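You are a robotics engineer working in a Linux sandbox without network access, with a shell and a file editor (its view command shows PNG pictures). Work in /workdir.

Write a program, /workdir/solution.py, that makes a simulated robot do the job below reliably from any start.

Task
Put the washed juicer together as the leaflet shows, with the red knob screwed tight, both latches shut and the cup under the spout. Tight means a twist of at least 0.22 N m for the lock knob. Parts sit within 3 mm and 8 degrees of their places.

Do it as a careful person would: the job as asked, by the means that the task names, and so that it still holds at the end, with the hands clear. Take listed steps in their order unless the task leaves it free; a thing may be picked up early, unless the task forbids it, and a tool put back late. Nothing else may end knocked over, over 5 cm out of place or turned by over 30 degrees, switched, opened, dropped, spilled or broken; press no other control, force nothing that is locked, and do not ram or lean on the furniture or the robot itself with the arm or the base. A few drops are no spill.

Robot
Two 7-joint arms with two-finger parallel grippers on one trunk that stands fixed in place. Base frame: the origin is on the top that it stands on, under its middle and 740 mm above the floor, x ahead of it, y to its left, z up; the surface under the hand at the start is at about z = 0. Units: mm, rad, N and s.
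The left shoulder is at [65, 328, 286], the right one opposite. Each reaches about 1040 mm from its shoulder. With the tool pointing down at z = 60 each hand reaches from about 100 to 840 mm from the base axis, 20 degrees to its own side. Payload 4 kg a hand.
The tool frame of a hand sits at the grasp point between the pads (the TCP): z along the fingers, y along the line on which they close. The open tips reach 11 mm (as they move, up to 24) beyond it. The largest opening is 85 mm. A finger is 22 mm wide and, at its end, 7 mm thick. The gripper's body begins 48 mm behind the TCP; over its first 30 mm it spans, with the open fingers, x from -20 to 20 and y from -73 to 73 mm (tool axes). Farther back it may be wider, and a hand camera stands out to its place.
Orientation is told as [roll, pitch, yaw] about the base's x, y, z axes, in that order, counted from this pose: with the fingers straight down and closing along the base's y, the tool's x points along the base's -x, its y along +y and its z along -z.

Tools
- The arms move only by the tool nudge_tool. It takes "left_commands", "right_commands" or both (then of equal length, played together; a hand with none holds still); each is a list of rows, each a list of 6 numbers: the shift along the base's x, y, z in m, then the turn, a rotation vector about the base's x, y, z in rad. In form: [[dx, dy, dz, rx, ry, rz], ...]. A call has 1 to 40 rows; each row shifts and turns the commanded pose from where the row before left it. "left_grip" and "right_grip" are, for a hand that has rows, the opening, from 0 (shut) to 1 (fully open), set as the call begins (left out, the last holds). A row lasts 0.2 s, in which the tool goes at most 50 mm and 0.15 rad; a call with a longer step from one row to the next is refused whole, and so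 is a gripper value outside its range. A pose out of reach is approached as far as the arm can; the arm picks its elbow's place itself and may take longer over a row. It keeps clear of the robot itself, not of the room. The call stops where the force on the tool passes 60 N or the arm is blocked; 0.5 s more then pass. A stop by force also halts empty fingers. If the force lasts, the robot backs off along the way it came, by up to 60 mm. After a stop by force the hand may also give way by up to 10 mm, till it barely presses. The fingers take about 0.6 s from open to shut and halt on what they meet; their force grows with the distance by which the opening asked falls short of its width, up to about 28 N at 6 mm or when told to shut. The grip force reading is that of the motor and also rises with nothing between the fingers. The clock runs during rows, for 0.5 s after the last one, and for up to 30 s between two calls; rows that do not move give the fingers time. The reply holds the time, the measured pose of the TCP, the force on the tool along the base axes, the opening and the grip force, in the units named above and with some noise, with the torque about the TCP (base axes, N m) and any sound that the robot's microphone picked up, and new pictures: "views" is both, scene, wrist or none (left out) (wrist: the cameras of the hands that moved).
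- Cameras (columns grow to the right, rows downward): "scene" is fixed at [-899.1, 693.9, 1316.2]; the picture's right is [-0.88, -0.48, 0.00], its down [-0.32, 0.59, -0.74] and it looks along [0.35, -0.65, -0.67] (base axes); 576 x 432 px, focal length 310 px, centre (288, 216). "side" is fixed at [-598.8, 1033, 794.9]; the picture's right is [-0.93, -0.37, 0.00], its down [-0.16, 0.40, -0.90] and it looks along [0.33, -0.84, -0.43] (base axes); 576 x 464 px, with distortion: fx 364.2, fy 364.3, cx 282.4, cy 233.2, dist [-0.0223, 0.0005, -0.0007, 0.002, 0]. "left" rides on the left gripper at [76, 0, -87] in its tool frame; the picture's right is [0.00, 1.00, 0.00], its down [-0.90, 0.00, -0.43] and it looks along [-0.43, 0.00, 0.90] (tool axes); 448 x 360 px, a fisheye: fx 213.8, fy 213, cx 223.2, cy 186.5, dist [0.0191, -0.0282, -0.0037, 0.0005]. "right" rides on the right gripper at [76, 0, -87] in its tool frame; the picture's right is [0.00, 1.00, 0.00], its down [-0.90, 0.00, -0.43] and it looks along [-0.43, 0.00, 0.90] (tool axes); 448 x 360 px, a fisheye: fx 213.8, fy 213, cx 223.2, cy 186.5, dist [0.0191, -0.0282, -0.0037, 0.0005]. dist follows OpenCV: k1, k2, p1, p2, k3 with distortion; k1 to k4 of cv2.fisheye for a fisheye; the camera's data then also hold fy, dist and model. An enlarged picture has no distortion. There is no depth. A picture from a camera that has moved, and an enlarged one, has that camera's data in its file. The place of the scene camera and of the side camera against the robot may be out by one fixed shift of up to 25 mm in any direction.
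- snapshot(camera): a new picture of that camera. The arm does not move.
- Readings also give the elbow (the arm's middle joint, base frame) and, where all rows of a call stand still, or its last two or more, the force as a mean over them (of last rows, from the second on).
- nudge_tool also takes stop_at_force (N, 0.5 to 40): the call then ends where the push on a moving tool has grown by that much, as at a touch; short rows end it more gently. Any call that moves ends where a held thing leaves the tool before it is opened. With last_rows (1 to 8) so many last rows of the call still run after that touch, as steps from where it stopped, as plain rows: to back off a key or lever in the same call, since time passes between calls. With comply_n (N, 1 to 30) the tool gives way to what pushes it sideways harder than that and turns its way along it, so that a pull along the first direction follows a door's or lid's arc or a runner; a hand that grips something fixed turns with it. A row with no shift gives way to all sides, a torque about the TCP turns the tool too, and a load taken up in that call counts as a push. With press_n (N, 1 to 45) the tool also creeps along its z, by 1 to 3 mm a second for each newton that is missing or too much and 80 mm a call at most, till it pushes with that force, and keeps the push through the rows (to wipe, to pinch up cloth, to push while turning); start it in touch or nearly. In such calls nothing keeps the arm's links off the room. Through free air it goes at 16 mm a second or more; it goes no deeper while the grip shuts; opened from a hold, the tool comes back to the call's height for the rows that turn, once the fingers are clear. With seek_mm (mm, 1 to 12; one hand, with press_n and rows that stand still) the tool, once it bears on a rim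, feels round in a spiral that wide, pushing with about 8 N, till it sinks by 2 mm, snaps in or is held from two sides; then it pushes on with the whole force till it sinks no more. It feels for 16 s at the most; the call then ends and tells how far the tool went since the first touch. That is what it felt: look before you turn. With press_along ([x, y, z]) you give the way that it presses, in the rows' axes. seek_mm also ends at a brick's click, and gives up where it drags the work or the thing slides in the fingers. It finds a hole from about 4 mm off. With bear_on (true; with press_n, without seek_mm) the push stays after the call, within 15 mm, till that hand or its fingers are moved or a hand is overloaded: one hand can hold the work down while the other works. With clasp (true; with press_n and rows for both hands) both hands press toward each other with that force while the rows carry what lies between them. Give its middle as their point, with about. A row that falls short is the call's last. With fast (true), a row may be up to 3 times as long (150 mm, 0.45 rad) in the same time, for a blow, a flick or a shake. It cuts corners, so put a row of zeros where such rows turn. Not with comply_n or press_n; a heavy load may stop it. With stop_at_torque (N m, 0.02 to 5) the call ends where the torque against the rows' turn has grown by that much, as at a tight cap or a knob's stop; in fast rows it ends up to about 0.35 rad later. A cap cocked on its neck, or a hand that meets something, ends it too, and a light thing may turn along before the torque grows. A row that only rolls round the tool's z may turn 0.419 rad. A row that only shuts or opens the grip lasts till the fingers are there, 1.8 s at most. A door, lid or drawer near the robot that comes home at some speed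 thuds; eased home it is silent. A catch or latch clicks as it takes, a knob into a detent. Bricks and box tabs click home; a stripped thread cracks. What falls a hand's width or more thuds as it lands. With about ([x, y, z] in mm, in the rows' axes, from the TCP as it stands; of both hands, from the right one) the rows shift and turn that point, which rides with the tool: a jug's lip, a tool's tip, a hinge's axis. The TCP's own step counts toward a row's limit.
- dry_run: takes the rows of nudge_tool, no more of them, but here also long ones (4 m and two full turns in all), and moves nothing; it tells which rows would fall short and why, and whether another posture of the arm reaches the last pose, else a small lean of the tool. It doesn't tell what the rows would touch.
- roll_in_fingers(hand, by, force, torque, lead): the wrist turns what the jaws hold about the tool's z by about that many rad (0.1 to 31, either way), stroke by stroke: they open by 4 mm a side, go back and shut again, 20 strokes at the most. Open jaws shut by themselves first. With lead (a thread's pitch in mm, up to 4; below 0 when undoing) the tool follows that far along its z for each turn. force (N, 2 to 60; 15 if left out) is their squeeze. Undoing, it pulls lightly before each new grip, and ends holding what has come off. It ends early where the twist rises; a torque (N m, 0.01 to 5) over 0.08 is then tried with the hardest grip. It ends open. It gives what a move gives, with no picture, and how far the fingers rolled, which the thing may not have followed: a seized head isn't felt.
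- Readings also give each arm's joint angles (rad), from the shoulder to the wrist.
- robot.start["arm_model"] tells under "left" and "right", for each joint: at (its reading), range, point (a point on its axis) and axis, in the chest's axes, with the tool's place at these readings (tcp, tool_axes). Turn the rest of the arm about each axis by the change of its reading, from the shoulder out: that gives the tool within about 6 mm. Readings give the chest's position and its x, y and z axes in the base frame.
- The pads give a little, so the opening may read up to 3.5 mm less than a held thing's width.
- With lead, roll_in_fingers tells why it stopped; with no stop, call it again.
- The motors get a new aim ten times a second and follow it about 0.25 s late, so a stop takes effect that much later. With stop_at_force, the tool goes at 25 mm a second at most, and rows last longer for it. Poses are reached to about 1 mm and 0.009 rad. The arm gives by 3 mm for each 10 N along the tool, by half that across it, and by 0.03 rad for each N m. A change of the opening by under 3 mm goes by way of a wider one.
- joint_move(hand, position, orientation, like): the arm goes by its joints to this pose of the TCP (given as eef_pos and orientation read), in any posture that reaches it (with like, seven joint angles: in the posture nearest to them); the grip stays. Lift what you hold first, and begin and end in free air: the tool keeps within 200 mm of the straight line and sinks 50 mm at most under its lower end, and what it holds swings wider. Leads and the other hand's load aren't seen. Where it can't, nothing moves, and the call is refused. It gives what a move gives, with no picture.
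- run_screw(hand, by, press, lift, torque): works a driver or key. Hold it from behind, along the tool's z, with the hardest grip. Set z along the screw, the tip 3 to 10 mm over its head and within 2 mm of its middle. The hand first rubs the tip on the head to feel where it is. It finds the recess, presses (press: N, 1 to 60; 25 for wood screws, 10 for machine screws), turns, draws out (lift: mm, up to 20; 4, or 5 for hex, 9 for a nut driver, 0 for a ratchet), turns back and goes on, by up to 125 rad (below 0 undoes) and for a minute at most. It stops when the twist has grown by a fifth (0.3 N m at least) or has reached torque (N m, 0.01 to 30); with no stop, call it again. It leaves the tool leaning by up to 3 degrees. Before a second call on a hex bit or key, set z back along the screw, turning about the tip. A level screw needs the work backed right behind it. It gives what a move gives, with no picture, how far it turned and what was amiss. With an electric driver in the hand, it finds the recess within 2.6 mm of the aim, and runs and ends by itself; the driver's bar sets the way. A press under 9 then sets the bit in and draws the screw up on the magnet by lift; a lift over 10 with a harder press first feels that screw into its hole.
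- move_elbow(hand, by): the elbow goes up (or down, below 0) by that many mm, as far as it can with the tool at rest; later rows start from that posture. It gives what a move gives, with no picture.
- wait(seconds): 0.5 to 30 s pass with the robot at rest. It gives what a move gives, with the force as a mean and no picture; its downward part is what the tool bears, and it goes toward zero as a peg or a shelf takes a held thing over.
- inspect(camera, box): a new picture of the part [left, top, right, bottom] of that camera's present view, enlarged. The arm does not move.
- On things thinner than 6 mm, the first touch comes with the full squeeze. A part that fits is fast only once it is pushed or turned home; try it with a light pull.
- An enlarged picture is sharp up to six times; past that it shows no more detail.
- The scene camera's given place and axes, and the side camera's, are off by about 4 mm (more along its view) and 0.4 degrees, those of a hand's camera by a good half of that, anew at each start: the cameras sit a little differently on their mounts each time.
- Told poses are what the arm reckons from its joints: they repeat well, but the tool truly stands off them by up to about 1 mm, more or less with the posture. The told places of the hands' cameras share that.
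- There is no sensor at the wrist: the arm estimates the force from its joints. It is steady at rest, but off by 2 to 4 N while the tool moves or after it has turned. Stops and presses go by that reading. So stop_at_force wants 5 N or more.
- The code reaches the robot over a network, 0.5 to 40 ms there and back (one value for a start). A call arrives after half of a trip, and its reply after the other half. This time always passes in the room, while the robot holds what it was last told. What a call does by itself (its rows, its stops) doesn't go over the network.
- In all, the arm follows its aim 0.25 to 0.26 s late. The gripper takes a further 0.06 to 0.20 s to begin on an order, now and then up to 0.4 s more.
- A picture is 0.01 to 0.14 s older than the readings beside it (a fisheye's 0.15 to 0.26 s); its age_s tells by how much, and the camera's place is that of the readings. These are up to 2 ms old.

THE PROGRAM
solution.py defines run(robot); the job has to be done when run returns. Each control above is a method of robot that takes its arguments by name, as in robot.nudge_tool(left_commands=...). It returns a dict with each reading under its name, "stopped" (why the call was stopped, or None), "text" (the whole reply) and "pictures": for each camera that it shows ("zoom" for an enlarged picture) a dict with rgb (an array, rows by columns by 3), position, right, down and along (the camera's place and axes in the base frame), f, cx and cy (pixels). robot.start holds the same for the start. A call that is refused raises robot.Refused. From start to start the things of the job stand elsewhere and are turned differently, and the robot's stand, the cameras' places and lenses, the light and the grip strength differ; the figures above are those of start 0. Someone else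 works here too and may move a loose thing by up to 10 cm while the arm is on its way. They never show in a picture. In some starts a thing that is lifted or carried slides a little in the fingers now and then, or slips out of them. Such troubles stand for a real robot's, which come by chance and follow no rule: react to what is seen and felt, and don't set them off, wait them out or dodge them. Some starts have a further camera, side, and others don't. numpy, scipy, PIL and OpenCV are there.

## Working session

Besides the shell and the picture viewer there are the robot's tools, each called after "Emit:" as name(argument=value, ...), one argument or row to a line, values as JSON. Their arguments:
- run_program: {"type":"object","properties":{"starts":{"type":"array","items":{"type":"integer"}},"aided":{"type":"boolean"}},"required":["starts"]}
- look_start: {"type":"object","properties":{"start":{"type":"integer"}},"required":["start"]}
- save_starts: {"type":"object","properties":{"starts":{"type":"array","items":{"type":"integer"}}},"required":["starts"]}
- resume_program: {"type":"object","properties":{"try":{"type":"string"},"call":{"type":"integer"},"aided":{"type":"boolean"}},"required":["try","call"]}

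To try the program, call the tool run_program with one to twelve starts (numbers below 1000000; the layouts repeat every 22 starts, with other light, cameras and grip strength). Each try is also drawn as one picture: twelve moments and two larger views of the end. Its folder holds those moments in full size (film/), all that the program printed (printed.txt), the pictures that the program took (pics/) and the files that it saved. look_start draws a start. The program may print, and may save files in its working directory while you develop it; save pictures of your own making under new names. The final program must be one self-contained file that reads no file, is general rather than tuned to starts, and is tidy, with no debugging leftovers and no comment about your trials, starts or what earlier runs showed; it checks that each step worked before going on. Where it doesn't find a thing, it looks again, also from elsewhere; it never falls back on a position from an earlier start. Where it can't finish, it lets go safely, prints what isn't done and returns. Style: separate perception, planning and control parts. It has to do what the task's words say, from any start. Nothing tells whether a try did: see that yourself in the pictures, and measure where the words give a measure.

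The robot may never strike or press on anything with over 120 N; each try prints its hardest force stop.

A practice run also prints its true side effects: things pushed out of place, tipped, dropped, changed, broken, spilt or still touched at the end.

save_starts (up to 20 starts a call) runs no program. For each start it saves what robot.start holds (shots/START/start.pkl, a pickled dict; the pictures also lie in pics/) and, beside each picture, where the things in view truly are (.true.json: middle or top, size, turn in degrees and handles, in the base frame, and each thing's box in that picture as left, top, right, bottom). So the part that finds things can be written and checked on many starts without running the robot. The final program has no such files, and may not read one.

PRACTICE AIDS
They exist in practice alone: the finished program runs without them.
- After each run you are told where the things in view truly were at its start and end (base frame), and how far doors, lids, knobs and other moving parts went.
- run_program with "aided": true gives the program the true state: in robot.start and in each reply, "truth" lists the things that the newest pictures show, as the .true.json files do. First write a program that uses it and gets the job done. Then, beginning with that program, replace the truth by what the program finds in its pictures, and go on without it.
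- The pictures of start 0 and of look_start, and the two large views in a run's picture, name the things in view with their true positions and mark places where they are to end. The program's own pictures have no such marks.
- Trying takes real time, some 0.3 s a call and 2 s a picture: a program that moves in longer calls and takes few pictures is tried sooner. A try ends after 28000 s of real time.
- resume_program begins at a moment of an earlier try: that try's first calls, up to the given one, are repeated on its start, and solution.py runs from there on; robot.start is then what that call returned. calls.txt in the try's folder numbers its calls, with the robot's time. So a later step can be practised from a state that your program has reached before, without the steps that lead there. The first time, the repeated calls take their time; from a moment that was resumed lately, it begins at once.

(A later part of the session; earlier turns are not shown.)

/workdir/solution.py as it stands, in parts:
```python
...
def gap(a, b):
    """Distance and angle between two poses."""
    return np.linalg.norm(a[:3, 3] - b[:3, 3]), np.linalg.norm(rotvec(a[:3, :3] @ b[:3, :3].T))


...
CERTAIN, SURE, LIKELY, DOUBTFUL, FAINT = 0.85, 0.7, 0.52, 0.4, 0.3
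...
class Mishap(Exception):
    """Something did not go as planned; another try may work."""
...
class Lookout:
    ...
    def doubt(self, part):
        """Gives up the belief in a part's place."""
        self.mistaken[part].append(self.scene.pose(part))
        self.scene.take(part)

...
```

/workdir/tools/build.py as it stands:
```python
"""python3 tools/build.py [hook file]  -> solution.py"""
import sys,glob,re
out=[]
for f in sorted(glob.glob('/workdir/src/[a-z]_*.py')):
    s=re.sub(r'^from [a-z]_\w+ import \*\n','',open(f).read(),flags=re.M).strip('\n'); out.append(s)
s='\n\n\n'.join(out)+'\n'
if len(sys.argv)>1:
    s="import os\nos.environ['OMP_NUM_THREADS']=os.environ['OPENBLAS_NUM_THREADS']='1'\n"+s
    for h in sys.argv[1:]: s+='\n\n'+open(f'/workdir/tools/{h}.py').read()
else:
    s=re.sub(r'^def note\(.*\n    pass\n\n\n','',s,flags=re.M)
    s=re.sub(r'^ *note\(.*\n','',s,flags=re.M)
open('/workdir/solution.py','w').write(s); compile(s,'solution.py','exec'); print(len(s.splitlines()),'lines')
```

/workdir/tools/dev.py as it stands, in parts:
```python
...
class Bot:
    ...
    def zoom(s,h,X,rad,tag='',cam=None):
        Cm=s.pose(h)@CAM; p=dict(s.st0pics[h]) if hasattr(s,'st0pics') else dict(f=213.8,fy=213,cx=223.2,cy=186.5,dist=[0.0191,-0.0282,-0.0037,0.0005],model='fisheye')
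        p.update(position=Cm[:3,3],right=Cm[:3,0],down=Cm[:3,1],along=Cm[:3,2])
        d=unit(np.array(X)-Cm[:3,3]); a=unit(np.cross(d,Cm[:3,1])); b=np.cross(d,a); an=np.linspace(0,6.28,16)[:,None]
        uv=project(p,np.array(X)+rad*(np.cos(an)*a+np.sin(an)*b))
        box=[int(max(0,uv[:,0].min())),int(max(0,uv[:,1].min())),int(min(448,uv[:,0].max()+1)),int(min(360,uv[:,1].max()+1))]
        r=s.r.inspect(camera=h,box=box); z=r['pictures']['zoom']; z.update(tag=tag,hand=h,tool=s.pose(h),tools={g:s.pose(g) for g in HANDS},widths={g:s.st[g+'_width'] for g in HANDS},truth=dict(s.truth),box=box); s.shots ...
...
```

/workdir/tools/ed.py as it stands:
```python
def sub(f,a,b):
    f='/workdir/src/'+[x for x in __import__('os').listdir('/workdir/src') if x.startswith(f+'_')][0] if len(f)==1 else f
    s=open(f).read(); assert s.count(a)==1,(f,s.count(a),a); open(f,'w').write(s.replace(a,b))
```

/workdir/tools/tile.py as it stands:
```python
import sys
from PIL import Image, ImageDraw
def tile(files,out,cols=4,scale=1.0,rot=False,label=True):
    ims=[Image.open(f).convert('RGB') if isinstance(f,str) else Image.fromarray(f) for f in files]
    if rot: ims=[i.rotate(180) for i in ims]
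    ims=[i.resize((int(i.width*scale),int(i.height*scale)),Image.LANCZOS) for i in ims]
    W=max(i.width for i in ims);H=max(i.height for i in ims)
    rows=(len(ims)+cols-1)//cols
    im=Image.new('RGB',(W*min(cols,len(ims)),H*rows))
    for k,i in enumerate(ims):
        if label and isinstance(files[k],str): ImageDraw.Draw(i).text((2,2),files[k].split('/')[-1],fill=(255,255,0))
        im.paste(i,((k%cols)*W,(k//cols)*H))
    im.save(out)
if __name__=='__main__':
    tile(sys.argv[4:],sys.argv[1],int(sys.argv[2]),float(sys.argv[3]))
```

View /workdir/runs/034_start161/film.png

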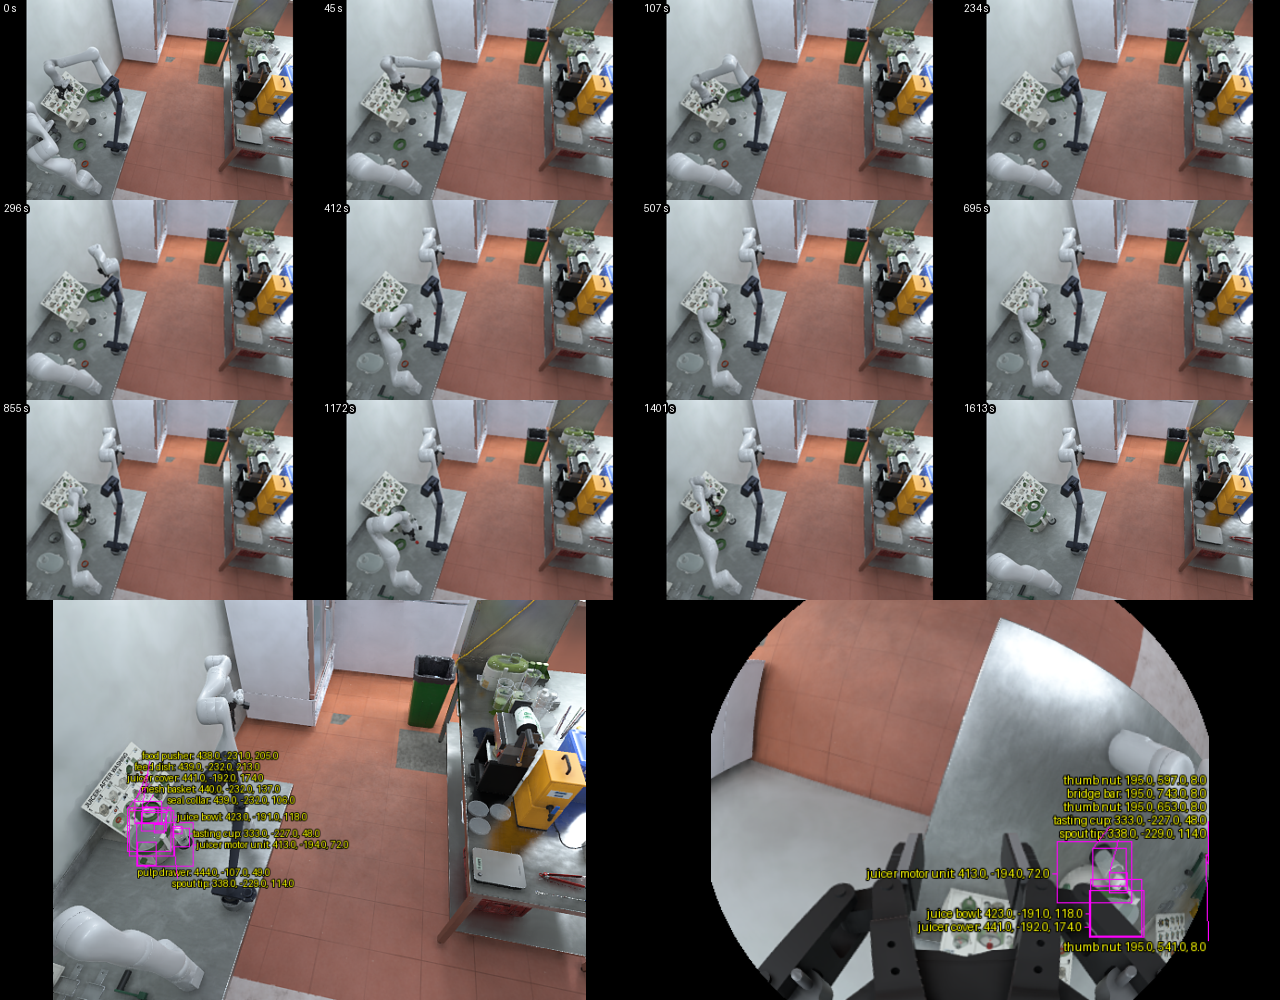

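```bash
cd /workdir; for s in 159 161 163; do echo "== $s"; awk '{c=($4=="nudge_tool")?"n":($4=="inspect")?"i":($4=="joint_move")?"J":($4=="wait")?"w":($4=="roll_in_fingers")?"R":"?"; printf "%s",c; if(NR%100==0) printf " %s\n",$2} END{print ""}' runs/034_start$s/calls.txt; done
```

```text
== 159
JJJJniiJniiJniiJniiJJJniiJniiJniiJniiJJniiJniiJniiJniininnniJJJiiinniiinnnnnnnniiJJJJniiJniiJniiJnii 207.0
ninnnnnniJJiiinnnnnnniinnnnnnnnnnniiJJnininnnniJJiiinnnnnnnniiJJJJniininnnnniJJiiinnnnnnnnnnniiJiiwi 370.6
wiwiwiwiwiJJJniininnniJJiiinnnnnnnniiJJnininnniJJiiinnnnnnniiJininnniJJiiinnnnnnniiJJnininnnniJJiiin 509.4
nnnnniiinnnnRRRRnnniinJnininnnniJJiiinnnnnniiJniinnnniJiinnnniJJJniininnniJJiiinnnnnnniiJJJJnininnnn 868.3
iJJiiinnnnnniiJJniiwinnnnnnnnnniiwiwiwiwiwiwiJJ
== 161
JJJJniiJniiJniiJniiJJJniiJniiJniiJniiJJniiJniiJniiJniininnnnnnJnniiJniiJniJniJniJniJJniininnnniJJiii 264.6
nnnnnnnnniiJJJJniiJniiJniiJniininnniJiiinnnnnnniiJJJnininnniJJiiinnnnnnniiJJJJniininnniJJiiinnnnnnnn 439.1
nniiJiiwinnnnnnnniiwiwinnnnnnnniiwiwinnnnnnnnnniiwinnnnnnnnnniiwiwiwiwinnnnnnnnnnniiwiwinnnnnnnnnnii 559.1
wiwinnnnnnnnnniiwiwiwiwiwiwinnnnnnnnnniiwiwiwinnnnnnnnnniiwiwiwiwinnnnnnnnnnJiiwinnnnnnnnniiwiwinnnn 680.8
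nnnnnniiwinnnnnnnnnniiwiwiwiwinnnnnnnniiwiwiwiwinnnnnnnnnniiwinnnnnnnnnniiwiwiwinnnnnnnnnnniiwiwiwin 793.6
nnnnnnnnniiwiwiwiwinnnnnnnnnniiwiwiwinnnnnnnnnnJiiwinnnnnnnnnniiwiwiwiwinnnnnnnnnniiwiwiwinnnnnnnnnn 910.0
iiwiwiwinnnnnnnnnniiwiwinnnnnnnnnniiwinnnnnnnnnniiwiwiwinnnnnnnniiwiwiwiwiwiwiJJJJniininnniJJiiinnnn 1050.3
nnnniiJJniininnniJJiiinnnnnnnniiJJiininnnniJJiiinnnnnnniiJJJnininnnnnniJJinnnnniJniininnnnnniJJiiinn 1194.5
nnnRRRRnnniinJnininnnniJJiiinnnnnnnniiJniinnnniJJJJniinnnniJJniininnnnniJJiiinnnnnnniiJnininnnnniJJi 1541.8
iinnnnnniiJJJniiwinnnnnnnnnniiwiwiwiwiwiwiJJJ
== 163
JJJJniiJniiJniiJniiJJJniiJniiJniiJniiJJniiJniiJniiJniinninnnniJJJiiinnnnnnnnnniiJJniininnniJiiinnnnn 185.3
nniinnnnnnnnnnnnniiJnininnniJJJiiinnnnnnnnniiJJniininnnnniJJiiinnnnnnnnnnniiJiiwinnnnnnnniiwiwinnnnn 316.3
nnnnniiwinnnnnnnnnniiwiwiwiwinnnnnnnnniiwiwiwinnnnnnnnnniiwinnnnnnnnnniiwiwiwiwinnnnnnnnnnniiwiwiwiw 409.5
iwiwiJJniininnniJJJiiinnnnnnnniiJJniininnnnnnJJJJniiJniiJniiJniiJniiJJJniJJniJJniJniJniininnniJnJJii 570.2
innnnnniiiniiinnnnnniiJJiininnnniJJiiinnnnnnniiJJJnininnnnniJJinnnnniJniininnnniJJiiinnnnnRRRRnnniin 885.0
JnininnniJJiiinnnnnnnniiJniinnnniJJiinnnnnniJJJJJnininnnnniJJiiinnnnnnniiJJJJnininnniJJiiinnnnnnnnii 1049.0
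JJniiwinnnnnnnniiwinnnnnnnnniiwinnnnnnnnnniiwinnnnnnnniiwinnnnnnnnnniiwiwiwiwiwiwiJ
```

```bash
cd /workdir; cat > /tmp/v.py <<'EOF'
import sys,glob; sys.path.insert(0,'/workdir/tools')
from tile import tile
import cv2
d='/workdir/runs/034_start161'
calls=[l.split() for l in open(d+'/calls.txt')]
Z=sorted(glob.glob(d+'/pics/*zoom.png'),key=lambda f:int(f.split('/')[-1].split('_')[0])); k=0; out=[]
for i,c in enumerate(calls):
    if c[3]=='inspect':
        if calls[i-1][3]=='wait' and 200<i<480:
            im=cv2.imread(Z[k]); im=cv2.resize(im,(200,200)); cv2.putText(im,f"{c[0]} {c[1]}"+(' *' if calls[i-3][3]=='inspect' and calls[i-2][3]=='inspect' else ''),(3,18),0,.6,(0,0,255),2); out.append(im)
        k+=1
print(len(out)); tile(out[:42],'/workdir/view/a.png',7,1)
EOF
python3 /tmp/v.py
```

```text
43
```

View /workdir/view/a.png

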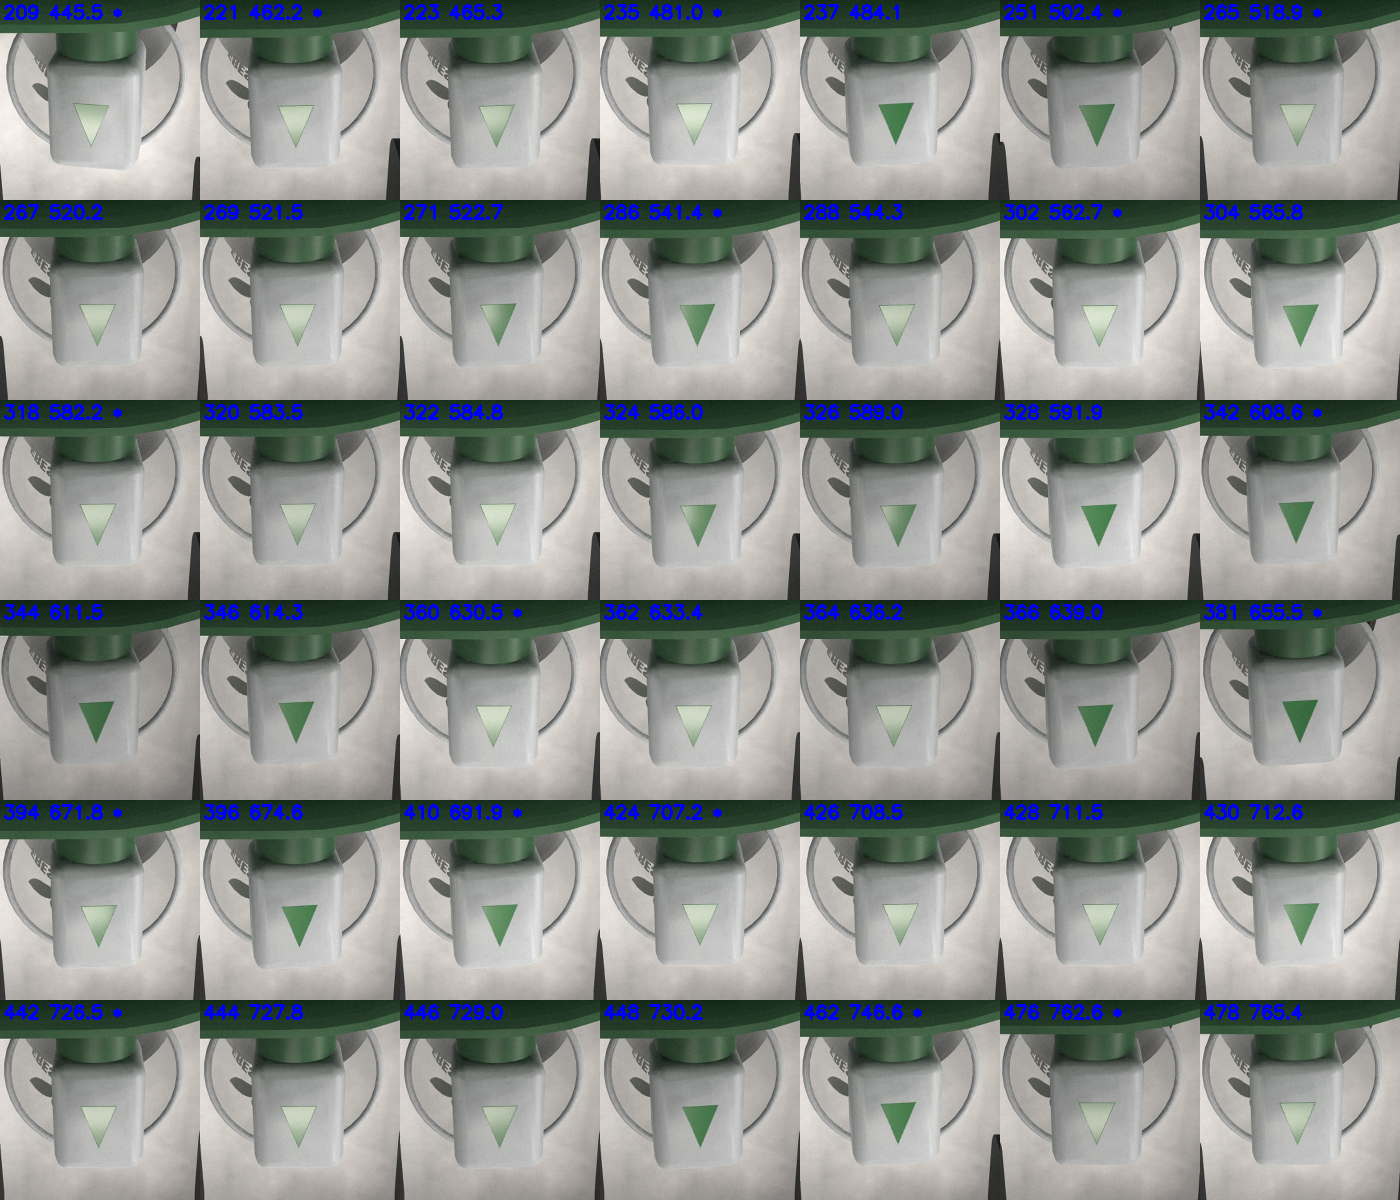

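```bash
cd /workdir; cat src/h_arms.py | grep -v "^ *note(" ; sed -n 1,204p src/i_looking.py | grep -v "^ *note("
```

```text
from g_control import *

# ======================================================================================
# Control, part 2: moving both arms about
# ======================================================================================

BERTHS = (20, 12, 6)


def note(*words):
    pass


class Arms:
    """Both hands. One works at a time, while the other waits aside."""

    def __init__(self, robot):
        self.hands = {name: Hand(robot, name) for name in HANDS}
        self.scene = Scene({name: Arm(robot.start, name) for name in HANDS})
        self.scene.idle = {name: self.balls(hand) for name, hand in self.hands.items()}

    @property
    def busy(self):
        return self.hands.get(self.scene.busy)

    def balls(self, hand):
        return self.scene.arms[hand.name].balls(hand.tool, hand.elbow)

    def use(self, name):
        """Gives the table over to one hand."""
        if self.scene.busy not in (None, name):
            self.park(self.busy)
        self.scene.busy = name
        return self.hands[name]

    def park(self, hand):
        rest = self.scene.rest_pose(hand.name)
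        if gap(hand.tool, rest)[0] > 5:
            self.travel(hand, rest)
        self.scene.idle[hand.name] = self.scene.rest_balls(hand.name)

    def hold_still(self, hand):
        """Leaves a hand where it is, with its load, for the other to work round; gives that other hand."""
        shape = hand_shape(round(hand.width))
        if hand.load is not None:
            shape += hand.load.part.shape.moved(hand.load.pose)
        self.scene.things["still hand"] = (shape, hand.tool)
        self.scene.idle[hand.name] = self.balls(hand)
        self.scene.busy = other_hand(hand.name)
        return self.busy

    def leave_alone(self, hand):
        """Parks a hand that has been working at the other one, which then has the table to itself."""
        staying = self.hands[other_hand(hand.name)]
        try:
            self.park(self.hold_still(staying))
        finally:
            self.scene.idle[hand.name] = self.balls(hand)
            self.scene.busy = staying.name
            del self.scene.things["still hand"]

    def travel(self, hand, goal, opening=None, onward=()):
        """Takes the hand, with what it holds, through free air to the goal, from where it is to go `onward`."""
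        last_posture = self.scene.posture_before(hand.name, [goal, *onward])
        if last_posture is None:
            raise Mishap(f"the {hand.name} hand cannot reach its goal")
        load = None if hand.load is None else apply(hand.load.pose, hand.load.part.shape.skin(8.0))
        for berth in BERTHS:
            transit = Transit(self.scene, hand.name, hand.tool, goal, hand.width, load, berth)
            way = transit.way(hand.posture, last_posture)
            if way:
                break
        else:
            self.swing_over(hand, goal, last_posture)
        self.advance(hand, transit, way or [])
        if opening is not None and abs(opening - hand.width) > 1.5:
            hand.grip(opening)
        hand.go(goal, within=2.0)

    def advance(self, hand, transit, way):
        """Goes along the way by the joints as far as they can run straight, else by rows.

        Where the robot refuses a joint move, it might make the next by a detour; so the rest goes by rows.
        """
        while way:
            count = next((k for k in range(len(way), 0, -1) if transit.runs_straight((hand.tool, hand.posture), way[k - 1])), 0)
            if not count or not hand.swing(*way[count - 1]):
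                count = len(way) if count else 3
                if not hand.follow([tool for tool, _ in way[:count]], 32, 0.11):
                    raise Stopped(hand)
            way = way[count:]

    def unwind(self, hand, angle):
        """Rolls the tool in place till the last joint is about back at `angle`, which also brings the elbow back."""
        roll = self.scene.arms[hand.name].signs[6] * (angle - hand.posture[6])
        if abs(roll) > 0.5:
            hand.follow([hand.tool @ turn(z=share * roll) for share in (0.35, 0.7, 1)])

    def swing_over(self, hand, goal, posture):
        """Goes high above everything, where no lower way is found."""
        start, end = (shift(z=max(0, 360 - pose[2, 3])) @ pose for pose in (hand.tool, goal))
        hand.follow([start], 30)
        above = self.scene.posture_before(hand.name, [end, goal])
        if not hand.swing(end, posture if above is None else above):
            raise Mishap(f"the {hand.name} hand finds no way")
        hand.follow([goal], 30)
from h_arms import *

# ======================================================================================
# Control, part 3: looking, which keeps the scene up to date
# ======================================================================================

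LARGE_FIRST = ((BOWL,), (DISH, BASKET, COVER, DRAWER, COLLAR, CUP), (PUSHER, KNOB, COUPLING, TIP))
FACING_THE_ROBOT = np.radians(np.arange(-114, -65, 1.5))


class Lookout:
    def __init__(self, arms):
        self.arms, self.scene = arms, arms.scene
        self.mistaken = collections.defaultdict(list)
        self.upset, self.origins, self.first_views = set(), {}, []

    def ready(self, name):
        """The hand, with the table to itself and its camera's seat known."""
        hand = self.arms.use(name)
        if not hand.calibrated:
            self.calibrate(hand)
        return hand

    def past_arms(self, hand, view):
        """The view, with both arms and the hand's load counted as hiding what lies behind them."""
        balls = [self.arms.balls(each)[:11 if each is hand else None] for each in self.arms.hands.values()]
        view.blockers = np.concatenate([view.blockers, ball_triangles(np.concatenate(balls))])
        if hand.load is not None:
            view.blockers = np.concatenate([view.blockers, hand.load.part.shape.solid(hand.tool @ hand.load.pose)])
        return view

    def look(self, hand, points, margin):
        return self.past_arms(hand, hand.look(points, margin))

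    def scan(self, stations):
        """Views of the table from each of the stations that a hand can reach."""
        views = []
        for tool in stations:
            cost, name = min((self.scene.reach(name, tool)[0][0] + 2 * (name != self.scene.busy), name) for name in HANDS)
            if np.isfinite(cost) and self.scene.room([tool], FULL_OPENING)[0] > 20:
                hand = self.arms.use(name)
                self.arms.travel(hand, tool, FULL_OPENING)
                hand.nudge([STILL])
                views += [self.past_arms(hand, hand.picture((aside, -0.44), 0.56)) for aside in (0.5, -0.48)]
        return views

    def overview(self, views, without=()):
        eyes = np.array([view.eye[:2] for view in views])
        known = np.concatenate([shape.solid(pose) for shape, pose in self.scene.all_but(without)])
        return Overview(views, (-130, eyes[:, 1].min() - 330), (790, eyes[:, 1].max() + 330), known)

    def survey(self, near=None):
        """Finds the motor unit and all loose parts; after a mishap, it first looks only around `near`."""
        scene, views = self.scene, []
        for stations in survey_rounds(near):
            fresh = self.scan(stations)
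            views += fresh
            if fresh:
                self.seek_juicer(views)
                self.revisit(fresh, scene.loose())
                self.seek_parts(views, LIKELY - 0.03 if len(views) > 4 else SURE - 0.08)
            missing = [part.name for part in [MOTOR] + scene.loose() if scene.pose(part) is None]
            if not missing:
                if scene.table is None:
                    scene.mark_out_table()
                    scene.clutter, self.first_views = self.overview(views).clutter(scene.footprints()), views
                return
        raise Lost("not found: " + ", ".join(missing))

    def seek_juicer(self, views):
        """Searches for the motor unit, with what is built on it, unless the views leave it where it was."""
        scene, whole, pose = self.scene, MOTOR, self.scene.pose(MOTOR)
        if pose is not None:
            whole = Part(MOTOR.name, scene.assembly_shape())
            found = recognise(views, whole, upright(*pose[:2, 3], 0, yaw_of(pose)), scene.solids(pose[:3, 3], scene.assembly))
            if found.score > DOUBTFUL or found.points < 2 * whole.radius:
                return
        found = search(self.overview(views, scene.assembly), whole, whole.rests[0], scene.all_but(scene.assembly), lambda _: 1.0)
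        if found.pose is not None and pose is not None:
            scene.move(MOTOR, found.pose)
        elif found.pose is not None:
            scene.put(MOTOR, found.pose)
            for side in (1, -1):
                scene.put_latch(side, LATCH_OPEN)

    def seek_parts(self, views, least):
        """Searches the views for the parts that have no known place; a finding has to score over `least`."""
        scene = self.scene
        for group in LARGE_FIRST if scene.pose(MOTOR) is not None else ():
            missing = [part for part in group if part in scene.loose() and scene.pose(part) is None]
            overview = self.overview(views) if missing else None
            for part in missing:
                self.seek_part(overview, part, least)
            if BOWL in missing and scene.table is None:
                self.seek_leaflets(self.overview(views))

    def seek_part(self, overview, part, least):
        """Searches for one part; once the work has begun, it may also have fallen over or into its seat."""
        scene, findings = self.scene, []
        if part in self.origins and part is scene.loose()[0] and not part.thread:
            seat = scene.seats(part)[0]
            found = recognise(overview.views, part, seat, scene.solids(seat[:3, 3], []))
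            findings.append(found._replace(score=found.score * self.plausible(part, seat) * 0.9))
        for rest in part.rests[:1 if scene.table is None else None]:
            if all(found.score < SURE for found in findings):
                findings.append(search(overview, part, rest, scene.things.values(), functools.partial(self.plausible, part),
                                       is_fixture=functools.partial(self.is_fixture, part)))
        best = max(findings, key=lambda found: found.score + 0.04 * (found.pose is not None and is_upright(found.pose)))
        if best.pose is not None and best.score > least:
            scene.put(part, best.pose)
            scene.sweep(part)
        if scene.table is not None:
            self.upset.add(part)

    def plausible(self, part, pose):
        """A part is less likely far from the motor unit, on old clutter, and where a close look did not bear it out."""
        middle = apply(pose, part.middle)
        remote = np.clip((np.linalg.norm(middle - self.scene.pose(MOTOR)[:3, 3]) - 620) / 200, 0, 1)
        cluttered = (np.linalg.norm(self.scene.clutter[:, :2] - middle[:2], axis=1) < 0.7 * part.radius).sum() > 9
        mistakes = sum(gap(pose, other)[0] < 20 for other in self.mistaken[part])
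        return (1 - 0.2 * remote) * 0.8 ** (cluttered and part in self.origins) * 0.85 ** mistakes

    def is_fixture(self, part, found):
        """Whether the first survey showed the same thing there, while the part itself stood elsewhere."""
        middle = apply(found.pose, part.middle)
        if part not in self.origins or np.linalg.norm(middle - self.origins[part]) < 1.5 * part.radius:
            return False
        before = recognise(self.first_views, part, found.pose, np.zeros((0, 3, 3)))
        return before.score > max(found.score - 0.15, DOUBTFUL)

    def doubt(self, part):
        """Gives up the belief in a part's place."""
        self.mistaken[part].append(self.scene.pose(part))
        self.scene.take(part)

    def seek_leaflets(self, overview):
        """Finds the leaflets that stand behind the work, to keep clear of them."""
        scene = self.scene
        for _ in range(3):
            found = search(overview, LEAFLET, LEAFLET.rests[0], scene.things.values(),
                           lambda pose: float(pose[0, 3] > scene.pose(MOTOR)[0, 3] + 140), FACING_THE_ROBOT)
            if found.score < 0.64:
                return
            scene.things[f"leaflet {len(scene.things)}"] = (LEAFLET.shape, found.pose)

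    def revisit(self, views, parts):
        """Measures again those of the parts that the views show, and forgets the places of those that are gone."""
        scene = self.scene
        for part in parts:
            pose = scene.pose(part)
            if pose is not None:
                found = recognise(views, part, pose, scene.solids(pose[:3, 3], [part.name]))
                if found.score > LIKELY:
                    scene.put(part, found.pose)
                elif found.score < FAINT and found.points > 1.5 * part.radius:
                    scene.take(part)

    def calibrate(self, hand):
        """Finds how the camera truly sits on the hand, from views of one thing with the wrist turned."""
        scene = self.scene
        for part in [MOTOR] + sorted(scene.loose(), key=lambda part: -part.radius * bool(part.tint)):
            pose = scene.pose(part)
            whole = Part(part.name, scene.assembly_shape()) if part is MOTOR else part
            spot = apply(pose, (0, part.middle[1] / 2, 0))
            tools = np.array([frame((*spot[:2], max(whole.height + 90, 200)), rot(UP * a) @ TOOL_DOWN) for a in ALL_ROUND])
            cost, angles = scene.reach(hand.name, tools)
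            cost[scene.clearance(tools, FULL_OPENING, scene.cloud(spot, 250, spacing=8.0)) < 15] = np.inf
            if np.isfinite(cost).sum() < 12:
                continue
            views, sign = [], math.copysign(1, hand.posture[6])
            for roll in (2.1 * sign, 0, -2.1 * sign):
                self.arms.travel(hand, tools[np.argmin(np.abs(angles[:, 6] - roll) + 1e3 * np.isinf(cost))], FULL_OPENING)
                hand.nudge([STILL])
                views += [self.look(hand, apply(pose, whole.box), 12), self.look(hand, apply(pose, UP * whole.height * 0.8), 75)]
            others = scene.solids(spot, scene.assembly if part is MOTOR else [part.name])
            start = slid(pose, locate_resting(views[2], whole, pose, 15, others).pose)
            fitted = fit(views, whole.shape, start, (5, 5, 0.3, 0.002, 0.002, 0.05 * bool(part.period)), others,
                         (20, 14, 9, 5, 3, 2, 1.5), mount_loose=(3, 3, 3, 0.006, 0.006, 0.006))
            score = agreement(views, whole.shape, fitted, others)[0]
            if score > LIKELY:
                scene.move(part, slid(pose, fitted))
                hand.calibrated = True
                return
            hand.mount[:] = np.eye(4)

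    def look_round(self, hand, part):
        """Measures the neighbours of a part that the hand is about to take."""
        scene = self.scene
        near = [other for other in scene.loose()
                if other is not part and gap(scene.pose(other), scene.pose(part))[0] < 170 + other.radius]
        if near:
            self.revisit([self.past_arms(hand, hand.picture((0, -0.15), 0.95))], near)
        for other in near:
            if scene.pose(other) is None:
                raise Mishap(f"the {other.name} is not where it was")
```

```bash
cd /workdir; python3 - <<'EOF'
import sys; sys.path.insert(0,'/workdir/tools')
from ed import sub
sub('j',"for _ in range(4 if part.push else 0):","for _ in range(PRESSES if part.push else 0):")
sub('j',"TRIES_AT_SEAT = 4\n","TRIES_AT_SEAT = 4\nPRESSES = 8\n")
sub('i',"""        if found.score < DOUBTFUL:
            self.doubt(part)
            raise Mishap(f"the {part.name} is not where it was")""","""        strayed = gap(pose, found.pose)[0] > span
        if found.score < (LIKELY if strayed else DOUBTFUL):
            self.doubt(part)
            raise Mishap(f"the {part.name} is not where it was")""")
EOF
python3 tools/build.py; diff solution.py tools/final2.py.txt; cp solution.py tools/final3.py.txt; grep -n "def tinted" -A10 solution.py; grep -n "def locate_resting" -A12 solution.py; python3 -c "import solution; print('ok')"
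```

```text
2761 lines
2301,2302c2301
<         strayed = gap(pose, found.pose)[0] > span
<         if found.score < (LIKELY if strayed else DOUBTFUL):
---
>         if found.score < DOUBTFUL:
2403d2401
< PRESSES = 8
2540c2538
<         for _ in range(PRESSES if part.push else 0):
---
>         for _ in range(4 if part.push else 0):
965:def tinted(view, part, found):
966-    """The finding, with a lower score if its colour is wrong or its badge looks no greener than the rest."""
967-    body = None if part.tint is None else view.tint(part.shape.solid(found.pose))
968-    if body is None:
969-        return found
970-    unlike = unlikeness(body, part.tint)
971-    if part.badge is not None and unit(view.eye - found.pose[:3, 3]) @ found.pose[:3, 2] > 0.3:
972-        badge = view.tint(part.badge.solid(found.pose))
973-        unlike = max(unlike, 0.5 if badge is None else min(1 - (body[0] - badge[0]) / 0.03, 1))
974-    return found._replace(score=found.score * (1 - 0.5 * unlike))
975-
957:def locate_resting(view, part, pose, span, others):
958-    """The best fit of a part that may have slid and turned on the table."""
959-    turns = bool(part.period) or math.sin(tilt_of(pose)) > 0.3
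960-    swing = min(span * 1.3 / part.radius, 0.3) if turns else 0
961-    loose = np.multiply(STANDING if is_upright(pose) else LYING, (1, 1, 1, 1, 1, turns))
962-    return locate([view], part.shape, pose, span, swing, loose, others, shift(*apply(pose, part.middle)[:2]))
963-
964-
965-def tinted(view, part, found):
966-    """The finding, with a lower score if its colour is wrong or its badge looks no greener than the rest."""
967-    body = None if part.tint is None else view.tint(part.shape.solid(found.pose))
968-    if body is None:
969-        return found
ok
```

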